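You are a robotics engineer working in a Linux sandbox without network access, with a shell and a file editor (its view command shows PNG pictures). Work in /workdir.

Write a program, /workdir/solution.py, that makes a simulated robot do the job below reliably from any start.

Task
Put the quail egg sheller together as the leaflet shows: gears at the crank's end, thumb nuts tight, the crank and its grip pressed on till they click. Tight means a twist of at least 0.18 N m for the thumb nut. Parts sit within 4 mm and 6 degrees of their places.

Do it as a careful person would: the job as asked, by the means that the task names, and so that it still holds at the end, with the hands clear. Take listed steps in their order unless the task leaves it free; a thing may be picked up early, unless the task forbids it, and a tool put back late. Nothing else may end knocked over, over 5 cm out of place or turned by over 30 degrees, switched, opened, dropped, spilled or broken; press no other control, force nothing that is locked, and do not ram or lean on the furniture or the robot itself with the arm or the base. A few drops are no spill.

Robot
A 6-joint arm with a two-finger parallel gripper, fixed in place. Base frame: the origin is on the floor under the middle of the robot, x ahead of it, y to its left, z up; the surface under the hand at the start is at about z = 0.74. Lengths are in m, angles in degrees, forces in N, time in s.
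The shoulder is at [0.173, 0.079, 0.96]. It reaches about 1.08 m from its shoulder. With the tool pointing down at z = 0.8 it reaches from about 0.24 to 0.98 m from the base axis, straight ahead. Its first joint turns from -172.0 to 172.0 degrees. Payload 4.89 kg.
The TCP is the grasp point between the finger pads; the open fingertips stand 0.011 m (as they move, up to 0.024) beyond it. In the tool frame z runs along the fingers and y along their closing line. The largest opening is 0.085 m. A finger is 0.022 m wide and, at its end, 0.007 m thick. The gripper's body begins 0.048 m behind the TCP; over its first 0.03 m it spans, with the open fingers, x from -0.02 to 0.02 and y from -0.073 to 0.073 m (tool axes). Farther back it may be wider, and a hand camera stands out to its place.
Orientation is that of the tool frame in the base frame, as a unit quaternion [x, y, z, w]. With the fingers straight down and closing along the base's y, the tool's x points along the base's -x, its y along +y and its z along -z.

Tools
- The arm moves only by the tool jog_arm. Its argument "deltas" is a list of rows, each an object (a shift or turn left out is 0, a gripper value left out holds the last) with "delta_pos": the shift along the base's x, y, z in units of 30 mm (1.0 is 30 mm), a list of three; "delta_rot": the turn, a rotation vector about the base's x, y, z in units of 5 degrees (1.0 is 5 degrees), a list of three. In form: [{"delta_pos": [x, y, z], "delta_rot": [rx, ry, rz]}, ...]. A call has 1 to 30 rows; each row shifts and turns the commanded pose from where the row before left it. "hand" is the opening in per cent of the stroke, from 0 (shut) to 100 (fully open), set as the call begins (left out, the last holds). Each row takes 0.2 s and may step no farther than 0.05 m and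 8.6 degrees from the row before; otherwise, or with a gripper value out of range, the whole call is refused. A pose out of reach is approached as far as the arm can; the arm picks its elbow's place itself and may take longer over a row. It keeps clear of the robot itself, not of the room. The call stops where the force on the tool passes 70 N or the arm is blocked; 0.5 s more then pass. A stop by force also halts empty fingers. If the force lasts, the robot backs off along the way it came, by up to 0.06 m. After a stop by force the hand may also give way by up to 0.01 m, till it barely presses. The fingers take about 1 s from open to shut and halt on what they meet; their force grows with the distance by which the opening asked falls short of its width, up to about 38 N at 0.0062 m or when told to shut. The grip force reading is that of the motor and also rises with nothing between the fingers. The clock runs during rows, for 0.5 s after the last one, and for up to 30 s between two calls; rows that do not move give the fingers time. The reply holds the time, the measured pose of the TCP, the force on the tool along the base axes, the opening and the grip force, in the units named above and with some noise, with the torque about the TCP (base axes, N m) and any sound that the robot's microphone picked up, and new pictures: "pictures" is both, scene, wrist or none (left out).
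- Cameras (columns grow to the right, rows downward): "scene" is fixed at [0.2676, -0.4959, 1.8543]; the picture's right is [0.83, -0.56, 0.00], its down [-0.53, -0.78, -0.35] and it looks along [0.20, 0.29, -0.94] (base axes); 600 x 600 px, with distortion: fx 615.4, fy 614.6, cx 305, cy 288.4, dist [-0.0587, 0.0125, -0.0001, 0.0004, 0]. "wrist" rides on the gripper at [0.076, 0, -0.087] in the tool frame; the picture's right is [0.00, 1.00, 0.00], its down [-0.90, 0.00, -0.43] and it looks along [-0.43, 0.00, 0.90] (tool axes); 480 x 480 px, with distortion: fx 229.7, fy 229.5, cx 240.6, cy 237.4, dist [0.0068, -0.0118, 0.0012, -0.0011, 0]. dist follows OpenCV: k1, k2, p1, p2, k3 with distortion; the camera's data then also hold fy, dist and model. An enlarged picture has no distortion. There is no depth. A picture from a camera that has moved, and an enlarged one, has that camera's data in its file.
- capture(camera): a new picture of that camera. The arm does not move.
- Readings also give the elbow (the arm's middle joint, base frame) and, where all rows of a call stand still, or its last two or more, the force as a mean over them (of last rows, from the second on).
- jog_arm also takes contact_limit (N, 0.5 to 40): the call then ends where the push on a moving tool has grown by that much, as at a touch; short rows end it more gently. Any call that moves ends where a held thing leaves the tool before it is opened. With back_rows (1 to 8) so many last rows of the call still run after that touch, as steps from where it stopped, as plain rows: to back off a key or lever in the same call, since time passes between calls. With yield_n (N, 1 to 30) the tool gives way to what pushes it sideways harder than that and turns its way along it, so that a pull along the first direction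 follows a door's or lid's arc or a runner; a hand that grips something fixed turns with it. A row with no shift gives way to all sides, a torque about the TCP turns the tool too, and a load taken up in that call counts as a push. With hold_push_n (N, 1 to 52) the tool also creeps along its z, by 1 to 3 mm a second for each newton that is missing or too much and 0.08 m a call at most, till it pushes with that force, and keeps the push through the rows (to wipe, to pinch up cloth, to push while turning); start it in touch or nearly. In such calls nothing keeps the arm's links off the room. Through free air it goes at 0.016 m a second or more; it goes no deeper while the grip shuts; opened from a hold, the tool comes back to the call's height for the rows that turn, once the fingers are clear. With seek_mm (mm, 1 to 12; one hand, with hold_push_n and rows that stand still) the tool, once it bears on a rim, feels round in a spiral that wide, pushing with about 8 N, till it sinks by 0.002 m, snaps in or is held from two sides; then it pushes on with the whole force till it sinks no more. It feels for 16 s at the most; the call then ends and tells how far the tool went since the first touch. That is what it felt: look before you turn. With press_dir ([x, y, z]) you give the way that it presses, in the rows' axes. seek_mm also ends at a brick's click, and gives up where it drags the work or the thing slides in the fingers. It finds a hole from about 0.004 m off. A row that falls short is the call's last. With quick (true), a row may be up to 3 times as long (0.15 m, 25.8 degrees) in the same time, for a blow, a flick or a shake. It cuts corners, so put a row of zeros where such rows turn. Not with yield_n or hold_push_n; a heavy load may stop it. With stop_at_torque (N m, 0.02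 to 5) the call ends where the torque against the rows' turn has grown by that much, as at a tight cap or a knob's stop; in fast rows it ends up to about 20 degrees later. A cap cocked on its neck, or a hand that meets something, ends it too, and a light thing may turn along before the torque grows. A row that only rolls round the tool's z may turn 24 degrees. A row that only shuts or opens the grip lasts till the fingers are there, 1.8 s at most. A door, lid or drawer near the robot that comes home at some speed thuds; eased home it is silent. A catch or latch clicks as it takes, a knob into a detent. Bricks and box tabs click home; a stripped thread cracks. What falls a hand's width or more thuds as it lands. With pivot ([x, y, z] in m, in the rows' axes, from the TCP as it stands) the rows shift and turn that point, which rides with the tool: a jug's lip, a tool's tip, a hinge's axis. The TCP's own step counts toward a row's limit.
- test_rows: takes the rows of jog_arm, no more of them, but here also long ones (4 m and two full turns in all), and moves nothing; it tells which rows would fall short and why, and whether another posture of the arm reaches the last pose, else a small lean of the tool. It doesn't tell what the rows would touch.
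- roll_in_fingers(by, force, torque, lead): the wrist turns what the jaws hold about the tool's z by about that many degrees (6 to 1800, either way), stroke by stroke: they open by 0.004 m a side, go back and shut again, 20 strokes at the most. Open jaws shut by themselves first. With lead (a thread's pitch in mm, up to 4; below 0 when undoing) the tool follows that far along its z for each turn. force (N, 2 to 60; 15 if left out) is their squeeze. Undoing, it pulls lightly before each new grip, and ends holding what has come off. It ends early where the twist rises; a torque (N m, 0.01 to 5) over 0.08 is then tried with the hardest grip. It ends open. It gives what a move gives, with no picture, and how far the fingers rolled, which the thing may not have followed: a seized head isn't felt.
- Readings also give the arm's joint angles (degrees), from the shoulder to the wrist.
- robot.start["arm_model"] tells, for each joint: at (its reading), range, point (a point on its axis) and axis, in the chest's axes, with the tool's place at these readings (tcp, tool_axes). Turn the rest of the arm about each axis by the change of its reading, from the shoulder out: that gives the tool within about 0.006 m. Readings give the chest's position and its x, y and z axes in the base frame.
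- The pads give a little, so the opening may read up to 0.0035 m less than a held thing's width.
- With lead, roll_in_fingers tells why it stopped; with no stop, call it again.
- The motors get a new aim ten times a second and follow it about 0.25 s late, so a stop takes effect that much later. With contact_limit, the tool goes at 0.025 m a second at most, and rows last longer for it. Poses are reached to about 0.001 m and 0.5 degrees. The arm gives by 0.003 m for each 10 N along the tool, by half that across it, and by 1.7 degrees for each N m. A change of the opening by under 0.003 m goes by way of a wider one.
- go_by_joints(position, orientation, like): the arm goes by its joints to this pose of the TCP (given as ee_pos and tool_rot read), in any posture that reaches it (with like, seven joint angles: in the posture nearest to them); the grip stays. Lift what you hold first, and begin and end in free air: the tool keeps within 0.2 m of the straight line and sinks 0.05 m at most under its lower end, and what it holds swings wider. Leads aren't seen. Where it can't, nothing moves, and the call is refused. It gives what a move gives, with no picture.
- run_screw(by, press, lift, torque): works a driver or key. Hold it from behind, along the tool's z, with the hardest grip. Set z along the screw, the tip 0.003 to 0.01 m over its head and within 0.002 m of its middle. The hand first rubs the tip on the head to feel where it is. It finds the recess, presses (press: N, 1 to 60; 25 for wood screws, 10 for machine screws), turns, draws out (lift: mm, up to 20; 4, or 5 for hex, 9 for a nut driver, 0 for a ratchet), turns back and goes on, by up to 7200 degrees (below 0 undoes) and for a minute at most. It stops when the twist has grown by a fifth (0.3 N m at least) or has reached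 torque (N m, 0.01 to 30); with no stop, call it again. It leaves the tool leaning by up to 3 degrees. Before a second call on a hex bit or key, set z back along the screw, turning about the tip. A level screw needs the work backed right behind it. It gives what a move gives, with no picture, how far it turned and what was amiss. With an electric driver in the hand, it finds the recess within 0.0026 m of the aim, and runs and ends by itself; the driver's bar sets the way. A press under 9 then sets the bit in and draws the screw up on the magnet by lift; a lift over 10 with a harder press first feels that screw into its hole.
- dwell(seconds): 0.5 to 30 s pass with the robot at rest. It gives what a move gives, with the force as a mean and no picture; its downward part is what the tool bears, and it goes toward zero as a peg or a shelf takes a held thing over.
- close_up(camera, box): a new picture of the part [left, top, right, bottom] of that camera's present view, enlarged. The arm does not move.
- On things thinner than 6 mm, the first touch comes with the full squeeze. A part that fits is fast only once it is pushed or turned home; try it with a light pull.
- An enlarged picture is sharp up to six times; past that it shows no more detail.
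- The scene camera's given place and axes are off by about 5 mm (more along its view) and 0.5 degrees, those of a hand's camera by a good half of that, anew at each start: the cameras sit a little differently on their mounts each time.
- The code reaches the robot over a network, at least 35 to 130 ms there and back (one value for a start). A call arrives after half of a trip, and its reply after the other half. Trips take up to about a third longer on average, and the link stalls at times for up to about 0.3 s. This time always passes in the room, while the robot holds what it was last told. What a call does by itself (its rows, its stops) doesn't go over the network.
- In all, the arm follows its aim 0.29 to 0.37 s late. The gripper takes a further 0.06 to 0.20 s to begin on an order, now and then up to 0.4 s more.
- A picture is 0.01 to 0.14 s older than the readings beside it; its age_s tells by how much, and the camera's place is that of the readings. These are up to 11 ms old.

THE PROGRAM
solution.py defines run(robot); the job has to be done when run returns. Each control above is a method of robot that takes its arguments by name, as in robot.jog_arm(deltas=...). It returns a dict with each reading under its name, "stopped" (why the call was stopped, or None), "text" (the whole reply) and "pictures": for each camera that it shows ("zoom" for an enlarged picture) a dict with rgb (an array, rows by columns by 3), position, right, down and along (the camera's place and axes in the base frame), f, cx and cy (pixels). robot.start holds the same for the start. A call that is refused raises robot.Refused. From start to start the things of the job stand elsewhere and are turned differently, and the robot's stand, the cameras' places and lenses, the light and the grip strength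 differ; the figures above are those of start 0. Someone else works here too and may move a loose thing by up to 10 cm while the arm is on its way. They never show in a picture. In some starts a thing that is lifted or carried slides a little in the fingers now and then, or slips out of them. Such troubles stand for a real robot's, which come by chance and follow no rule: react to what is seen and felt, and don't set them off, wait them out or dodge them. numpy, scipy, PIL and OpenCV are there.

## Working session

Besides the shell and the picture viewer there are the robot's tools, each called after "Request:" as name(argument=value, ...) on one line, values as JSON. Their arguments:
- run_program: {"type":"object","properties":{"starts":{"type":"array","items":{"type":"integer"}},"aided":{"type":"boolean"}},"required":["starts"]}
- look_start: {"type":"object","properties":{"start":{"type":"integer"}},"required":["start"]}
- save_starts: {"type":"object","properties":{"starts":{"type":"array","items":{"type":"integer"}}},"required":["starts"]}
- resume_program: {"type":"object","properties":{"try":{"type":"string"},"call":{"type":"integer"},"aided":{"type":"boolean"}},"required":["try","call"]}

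Start 0 reads:
clock: 0.0
ee_pos: [0.4752, -0.3582, 1.0822]
tool_rot: [0.0, 1.0, 0.0, 0.0]
contact_force: [-0.3, -0.2, 0.3]
torque: [0.0, 0.01, 0.02]
finger_gap: 0.0853
gripper_force: 0.0
joint angles: [-55.0, 6.0, 0.0, 92.6, 98.6, 90.0, -55.0]
elbow: [0.0918, -0.0328, 1.3849]
chest position: [0.0001, -0.0001, 0.9599]
chest axes: [[1.0, 0.0004, 0.0], [-0.0004, 1.0, 0.0], [0.0, 0.0, 1.0]]
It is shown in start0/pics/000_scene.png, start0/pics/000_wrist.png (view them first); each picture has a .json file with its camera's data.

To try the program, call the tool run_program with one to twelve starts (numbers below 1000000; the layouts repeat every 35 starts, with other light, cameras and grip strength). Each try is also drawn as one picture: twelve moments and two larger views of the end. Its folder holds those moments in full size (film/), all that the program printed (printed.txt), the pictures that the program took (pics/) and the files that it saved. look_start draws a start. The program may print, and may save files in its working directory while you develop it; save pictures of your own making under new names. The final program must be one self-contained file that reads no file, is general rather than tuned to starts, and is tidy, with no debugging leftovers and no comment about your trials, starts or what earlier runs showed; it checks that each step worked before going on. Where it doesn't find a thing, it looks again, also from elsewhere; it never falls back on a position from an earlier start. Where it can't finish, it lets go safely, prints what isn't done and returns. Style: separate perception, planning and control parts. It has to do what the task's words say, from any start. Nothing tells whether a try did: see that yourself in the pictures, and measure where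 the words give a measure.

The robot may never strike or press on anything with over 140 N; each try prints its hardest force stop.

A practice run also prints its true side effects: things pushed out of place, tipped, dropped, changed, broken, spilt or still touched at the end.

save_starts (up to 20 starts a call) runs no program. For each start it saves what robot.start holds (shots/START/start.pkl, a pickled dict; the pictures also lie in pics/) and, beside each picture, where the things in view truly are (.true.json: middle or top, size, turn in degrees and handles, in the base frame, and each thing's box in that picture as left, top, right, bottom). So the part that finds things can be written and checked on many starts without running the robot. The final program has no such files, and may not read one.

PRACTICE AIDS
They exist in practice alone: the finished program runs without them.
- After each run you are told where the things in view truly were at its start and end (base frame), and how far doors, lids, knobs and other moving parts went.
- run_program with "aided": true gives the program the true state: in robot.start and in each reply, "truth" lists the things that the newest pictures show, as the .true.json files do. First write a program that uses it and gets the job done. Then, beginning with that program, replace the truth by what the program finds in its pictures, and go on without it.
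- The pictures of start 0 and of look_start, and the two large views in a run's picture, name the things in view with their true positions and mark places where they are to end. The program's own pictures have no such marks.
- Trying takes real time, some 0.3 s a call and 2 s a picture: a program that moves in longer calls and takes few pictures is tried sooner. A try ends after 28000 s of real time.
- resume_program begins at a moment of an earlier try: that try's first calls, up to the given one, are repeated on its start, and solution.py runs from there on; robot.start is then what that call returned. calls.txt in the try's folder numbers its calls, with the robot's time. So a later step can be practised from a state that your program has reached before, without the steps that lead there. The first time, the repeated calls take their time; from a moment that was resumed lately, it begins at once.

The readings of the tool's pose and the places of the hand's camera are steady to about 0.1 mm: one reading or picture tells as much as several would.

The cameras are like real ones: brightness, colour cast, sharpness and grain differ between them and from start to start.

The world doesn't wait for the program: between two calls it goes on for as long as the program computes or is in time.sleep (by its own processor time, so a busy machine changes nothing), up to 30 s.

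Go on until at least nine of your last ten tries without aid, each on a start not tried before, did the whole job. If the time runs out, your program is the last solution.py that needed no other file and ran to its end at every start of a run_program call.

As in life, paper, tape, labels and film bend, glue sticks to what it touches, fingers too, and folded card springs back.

```bash
cd /workdir; ls -laR . | head -50; cat start0/pics/*.json; nproc; free -g; python3 -c "import cv2, scipy, numpy; print(cv2.__version__, scipy.__version__, numpy.__version__)"; pip list 2>/dev/null
```

```text
.:
total 16
drwxr-xr-x  4 agent agent 4096 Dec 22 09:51 .
drwxr-xr-x 22 root  root  4096 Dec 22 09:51 ..
drwxr-xr-x  2 agent agent 4096 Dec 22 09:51 pics
drwxr-xr-x  3 agent agent 4096 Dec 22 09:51 start0

./pics:
total 8
drwxr-xr-x 2 agent agent 4096 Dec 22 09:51 .
drwxr-xr-x 4 agent agent 4096 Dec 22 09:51 ..

./start0:
total 12
drwxr-xr-x 3 agent agent 4096 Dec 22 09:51 .
drwxr-xr-x 4 agent agent 4096 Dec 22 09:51 ..
drwxr-xr-x 2 agent agent 4096 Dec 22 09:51 pics

./start0/pics:
total 844
drwxr-xr-x 2 agent agent   4096 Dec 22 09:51 .
drwxr-xr-x 3 agent agent   4096 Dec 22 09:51 ..
-rw-r--r-- 1 agent agent    277 Jan  1  1970 000_scene.json
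-rw-r--r-- 1 agent agent 525037 Jan  1  1970 000_scene.png
-rw-r--r-- 1 agent agent    277 Jan  1  1970 000_wrist.json
-rw-r--r-- 1 agent agent 318649 Jan  1  1970 000_wrist.png
{"position": [0.2676, -0.4959, 1.8543], "right": [0.8266, -0.5628, 0.0], "down": [-0.5279, -0.7753, -0.3466], "along": [0.1951, 0.2865, -0.938], "f": 615.4, "cx": 305.0, "cy": 288.4, "fy": 614.6, "dist": [-0.0587, 0.0125, -0.0001, 0.0004, 0], "model": "radial", "age_s": 0.097}{"position": [0.3989, -0.3585, 1.1695], "right": [-0.0006, 1.0, -0.0004], "down": [0.9033, 0.0007, 0.4291], "along": [0.4291, -0.0002, -0.9033], "f": 229.7, "cx": 240.6, "cy": 237.4, "fy": 229.5, "dist": [0.0068, -0.0118, 0.0012, -0.0011, 0], "model": "radial", "age_s": 0.047}2
               total        used        free      shared  buff/cache   available
Mem:               3           0           3           0           0           3
Swap:              0           0           0
4.12.0 1.16.1 2.3.5
```

View /workdir/start0/pics/000_scene.png

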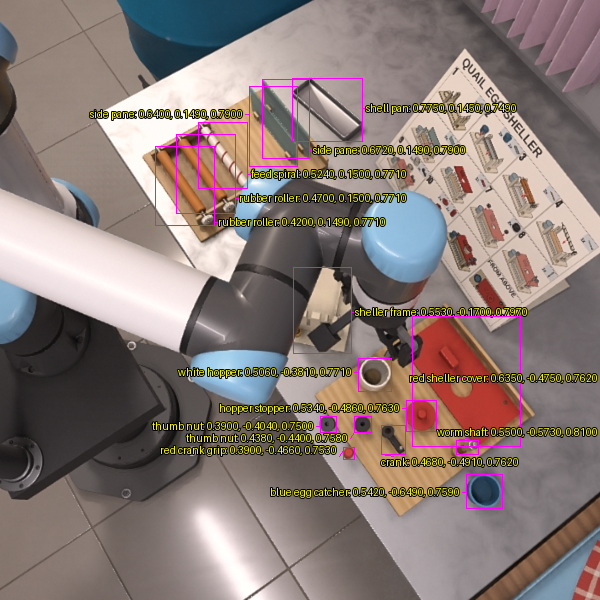

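View /workdir/start0/pics/000_wrist.png

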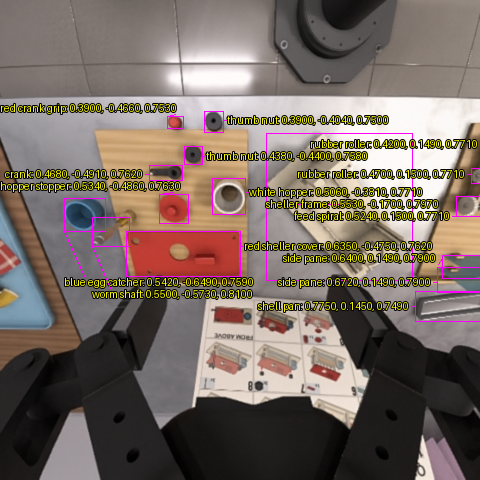

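Request:
save_starts(starts=[0,1,2,3,4,5,6,7,8,9,10,11,12,13,14,15,16,17,18,19])

```text
shots/0: start.pkl, pics/000_scene.true.json, pics/000_wrist.true.json
shots/1: start.pkl, pics/000_scene.true.json, pics/000_wrist.true.json
shots/2: start.pkl, pics/000_scene.true.json, pics/000_wrist.true.json
shots/3: start.pkl, pics/000_scene.true.json, pics/000_wrist.true.json
shots/4: start.pkl, pics/000_scene.true.json, pics/000_wrist.true.json
shots/5: start.pkl, pics/000_scene.true.json, pics/000_wrist.true.json
shots/6: start.pkl, pics/000_scene.true.json, pics/000_wrist.true.json
shots/7: start.pkl, pics/000_scene.true.json, pics/000_wrist.true.json
shots/8: start.pkl, pics/000_scene.true.json, pics/000_wrist.true.json
shots/9: start.pkl, pics/000_scene.true.json, pics/000_wrist.true.json
shots/10: start.pkl, pics/000_scene.true.json, pics/000_wrist.true.json
shots/11: start.pkl, pics/000_scene.true.json, pics/000_wrist.true.json
shots/12: start.pkl, pics/000_scene.true.json, pics/000_wrist.true.json
shots/13: start.pkl, pics/000_scene.true.json, pics/000_wrist.true.json
shots/14: start.pkl, pics/000_scene.true.json, pics/000_wrist.true.json
shots/15: start.pkl, pics/000_scene.true.json, pics/000_wrist.true.json
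shots/16: start.pkl, pics/000_scene.true.json, pics/000_wrist.true.json
shots/17: start.pkl, pics/000_scene.true.json, pics/000_wrist.true.json
shots/18: start.pkl, pics/000_scene.true.json, pics/000_wrist.true.json
shots/19: start.pkl, pics/000_scene.true.json, pics/000_wrist.true.json
```

```bash
cd /workdir; ls -R shots | head -20; cat shots/0/pics/*scene*.true.json; python3 -c "
import pickle
d=pickle.load(open('shots/0/start.pkl','rb'))
for k,v in d.items():
    if k=='pictures':
        for c,p in v.items(): print(c,{a:(b if a!='rgb' else b.shape) for a,b in p.items()})
    else: print(k,repr(v))
"
```

```text
shots:
0
1
10
11
12
13
14
15
16
17
18
19
2
3
4
5
6
7
8
{"time_s": 0.0, "things": [{"name": "sheller frame", "centre": [0.553, -0.17, 0.797], "size": [0.29, 0.124, 0.115], "yaw": -137.0, "tilt": 0, "foot_top_z": [0.74, 0.855], "box": [293, 267, 351, 353]}, {"name": "rubber roller", "centre": [0.42, 0.149, 0.771], "size": [0.208, 0.022, 0.022], "yaw": -90.0, "tilt": 0, "foot_top_z": [0.76, 0.782], "box": [155, 146, 214, 225]}, {"name": "rubber roller", "centre": [0.47, 0.15, 0.771], "size": [0.208, 0.022, 0.022], "yaw": -90.0, "tilt": 0, "foot_top_z": [0.76, 0.782], "box": [176, 134, 235, 213]}, {"name": "feed spiral", "centre": [0.524, 0.15, 0.771], "size": [0.208, 0.033, 0.033], "yaw": -90.0, "tilt": 0, "foot_top_z": [0.754, 0.787], "box": [198, 122, 247, 188]}, {"name": "shell pan", "centre": [0.775, 0.145, 0.749], "size": [0.164, 0.058, 0.018], "yaw": 99.0, "tilt": 0, "foot_top_z": [0.74, 0.758], "box": [292, 78, 362, 141]}, {"name": "side pane", "centre": [0.64, 0.149, 0.79], "size": [0.166, 0.003, 0.08], "yaw": -90.0, "tilt": 0, "foot_top_z": [0.75, 0.83], "box": [249, 86, 297, 166]}, {"name": "side pane", "centre": [0.672, 0.149, 0.79], "size": [0.166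, 0.003, 0.08], "yaw": -90.0, "tilt": 0, "foot_top_z": [0.75, 0.83], "box": [262, 79, 309, 158]}, {"name": "red sheller cover", "centre": [0.635, -0.475, 0.762], "size": [0.223, 0.103, 0.025], "yaw": -90.0, "tilt": 0, "foot_top_z": [0.75, 0.775], "box": [412, 316, 520, 446]}, {"name": "white hopper", "centre": [0.506, -0.381, 0.771], "size": [0.054, 0.054, 0.042], "yaw": 110.0, "tilt": 0, "foot_top_z": [0.75, 0.792], "box": [358, 358, 391, 391]}, {"name": "hopper stopper", "centre": [0.534, -0.486, 0.763], "size": [0.054, 0.054, 0.026], "yaw": 77.0, "tilt": 0, "foot_top_z": [0.75, 0.776], "box": [406, 400, 436, 431]}, {"name": "blue egg catcher", "centre": [0.542, -0.649, 0.759], "size": [0.054, 0.055, 0.038], "yaw": 16.0, "tilt": 0, "foot_top_z": [0.74, 0.778], "box": [466, 474, 502, 508]}, {"name": "worm shaft", "centre": [0.55, -0.573, 0.81], "size": [0.014, 0.014, 0.12], "yaw": -90.0, "tilt": 0, "foot_top_z": [0.75, 0.87], "box": [456, 440, 478, 454]}, {"name": "thumb nut", "centre": [0.39, -0.404, 0.75], "size": [0.028, 0.027, 0.017], "yaw": -25.0, "tilt": 18, "foot_top_z": [0.737, 0.764], "box": [320, 416, 336, 432]}, {"name": "thumb nut", "centre": [0.438, -0.44, 0.758], "size": [0.028, 0.027, 0.017], "yaw": -90.0, "tilt": 0, "foot_top_z": [0.75, 0.767], "box": [354, 416, 371, 432]}, {"name": "crank", "centre": [0.468, -0.491, 0.762], "size": [0.055, 0.021, 0.025], "yaw": -90.0, "tilt": 0, "foot_top_z": [0.75, 0.775], "box": [381, 425, 405, 454]}, {"name": "red crank grip", "centre": [0.39, -0.466, 0.753], "size": [0.018, 0.018, 0.027], "yaw": 94.0, "tilt": 0, "foot_top_z": [0.74, 0.767], "box": [343, 447, 354, 459]}]}stopped None
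text 'clock: 0.0\nee_pos: [0.4752, -0.3582, 1.0822]\ntool_rot: [0.0, 1.0, 0.0, 0.0]\ncontact_force: [-0.3, -0.2, 0.3]\ntorque: [0.0, 0.01, 0.02]\nfinger_gap: 0.0853\ngripper_force: 0.0\njoint angles: [-55.0, 6.0, 0.0, 92.6, 98.6, 90.0, -55.0]\nelbow: [0.0918, -0.0328, 1.3849]\nchest position: [0.0001, -0.0001, 0.9599]\nchest axes: [[1.0, 0.0004, 0.0], [-0.0004, 1.0, 0.0], [0.0, 0.0, 1.0]]'
clock 0.0
ee_pos [0.4752, -0.3582, 1.0822]
tool_rot [0.0, 1.0, 0.0, 0.0]
contact_force [-0.3, -0.2, 0.3]
torque [0.0, 0.01, 0.02]
finger_gap 0.0853
gripper_force 0.0
joint angles [-55.0, 6.0, 0.0, 92.6, 98.6, 90.0, -55.0]
elbow [0.0918, -0.0328, 1.3849]
chest position [0.0001, -0.0001, 0.9599]
chest axes [[1.0, 0.0004, 0.0], [-0.0004, 1.0, 0.0], [0.0, 0.0, 1.0]]
scene {'position': array([ 0.2676, -0.4959,  1.8543]), 'right': array([ 0.8266, -0.5628,  0.    ]), 'down': array([-0.5279, -0.7753, -0.3466]), 'along': array([ 0.1951,  0.2865, -0.938 ]), 'f': 615.4, 'cx': 305.0, 'cy': 288.4, 'fy': 614.6, 'dist': array([-0.0587,  0.0125, -0.0001,  0.0004,  0.    ]), 'model': 'radial', 'age_s': 0.097, 'rgb': (600, 600, 3)}
wrist {'position': array([ 0.3989, -0.3585,  1.1695]), 'right': array([-6.e-04,  1.e+00, -4.e-04]), 'down': array([9.033e-01, 7.000e-04, 4.291e-01]), 'along': array([ 4.291e-01, -2.000e-04, -9.033e-01]), 'f': 229.7, 'cx': 240.6, 'cy': 237.4, 'fy': 229.5, 'dist': array([ 0.0068, -0.0118,  0.0012, -0.0011,  0.    ]), 'model': 'radial', 'age_s': 0.047, 'rgb': (480, 480, 3)}
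arm_model {'at': [-54.95, 5.95, 0.0, 92.62, 98.57, 90.0, -54.98], 'range': [[-170.0, 170.0], [-95.0, 112.0], [0.0, 0.0], [2.0, 164.0], [-66.0, 273.0], [-170.0, 170.0], [-175.0, 175.0]], 'point': [[0.06, 0.0, 0.0], [0.173, 0.0792, 0.0], [0.173, 0.0792, 0.0], [0.091, -0.0321, 0.4227], [0.3136, -0.3494, 0.3643], [0.4176, -0.2765, 0.3643], [0.475, -0.3583, 0.2643]], 'axis': [[0.0, 0.0, 1.0], [0.8187, 0.5742, 0.0], [0.0, 0.0, 0.0], [0.8187, 0.5742, 0.0], [-0.8187, -0.5742, 0.0], [-0.5742, 0.8187, 0.0], [0.0, 0.0, -1.0]], 'slides': [False, False, False, False, False, False, False], 'tcp': [0.475, -0.3583, 0.1223], 'tool_axes': [[-1.0, -0.0004, 0.0], [-0.0004, 1.0, 0.0], [0.0, 0.0, -1.0]]}
```

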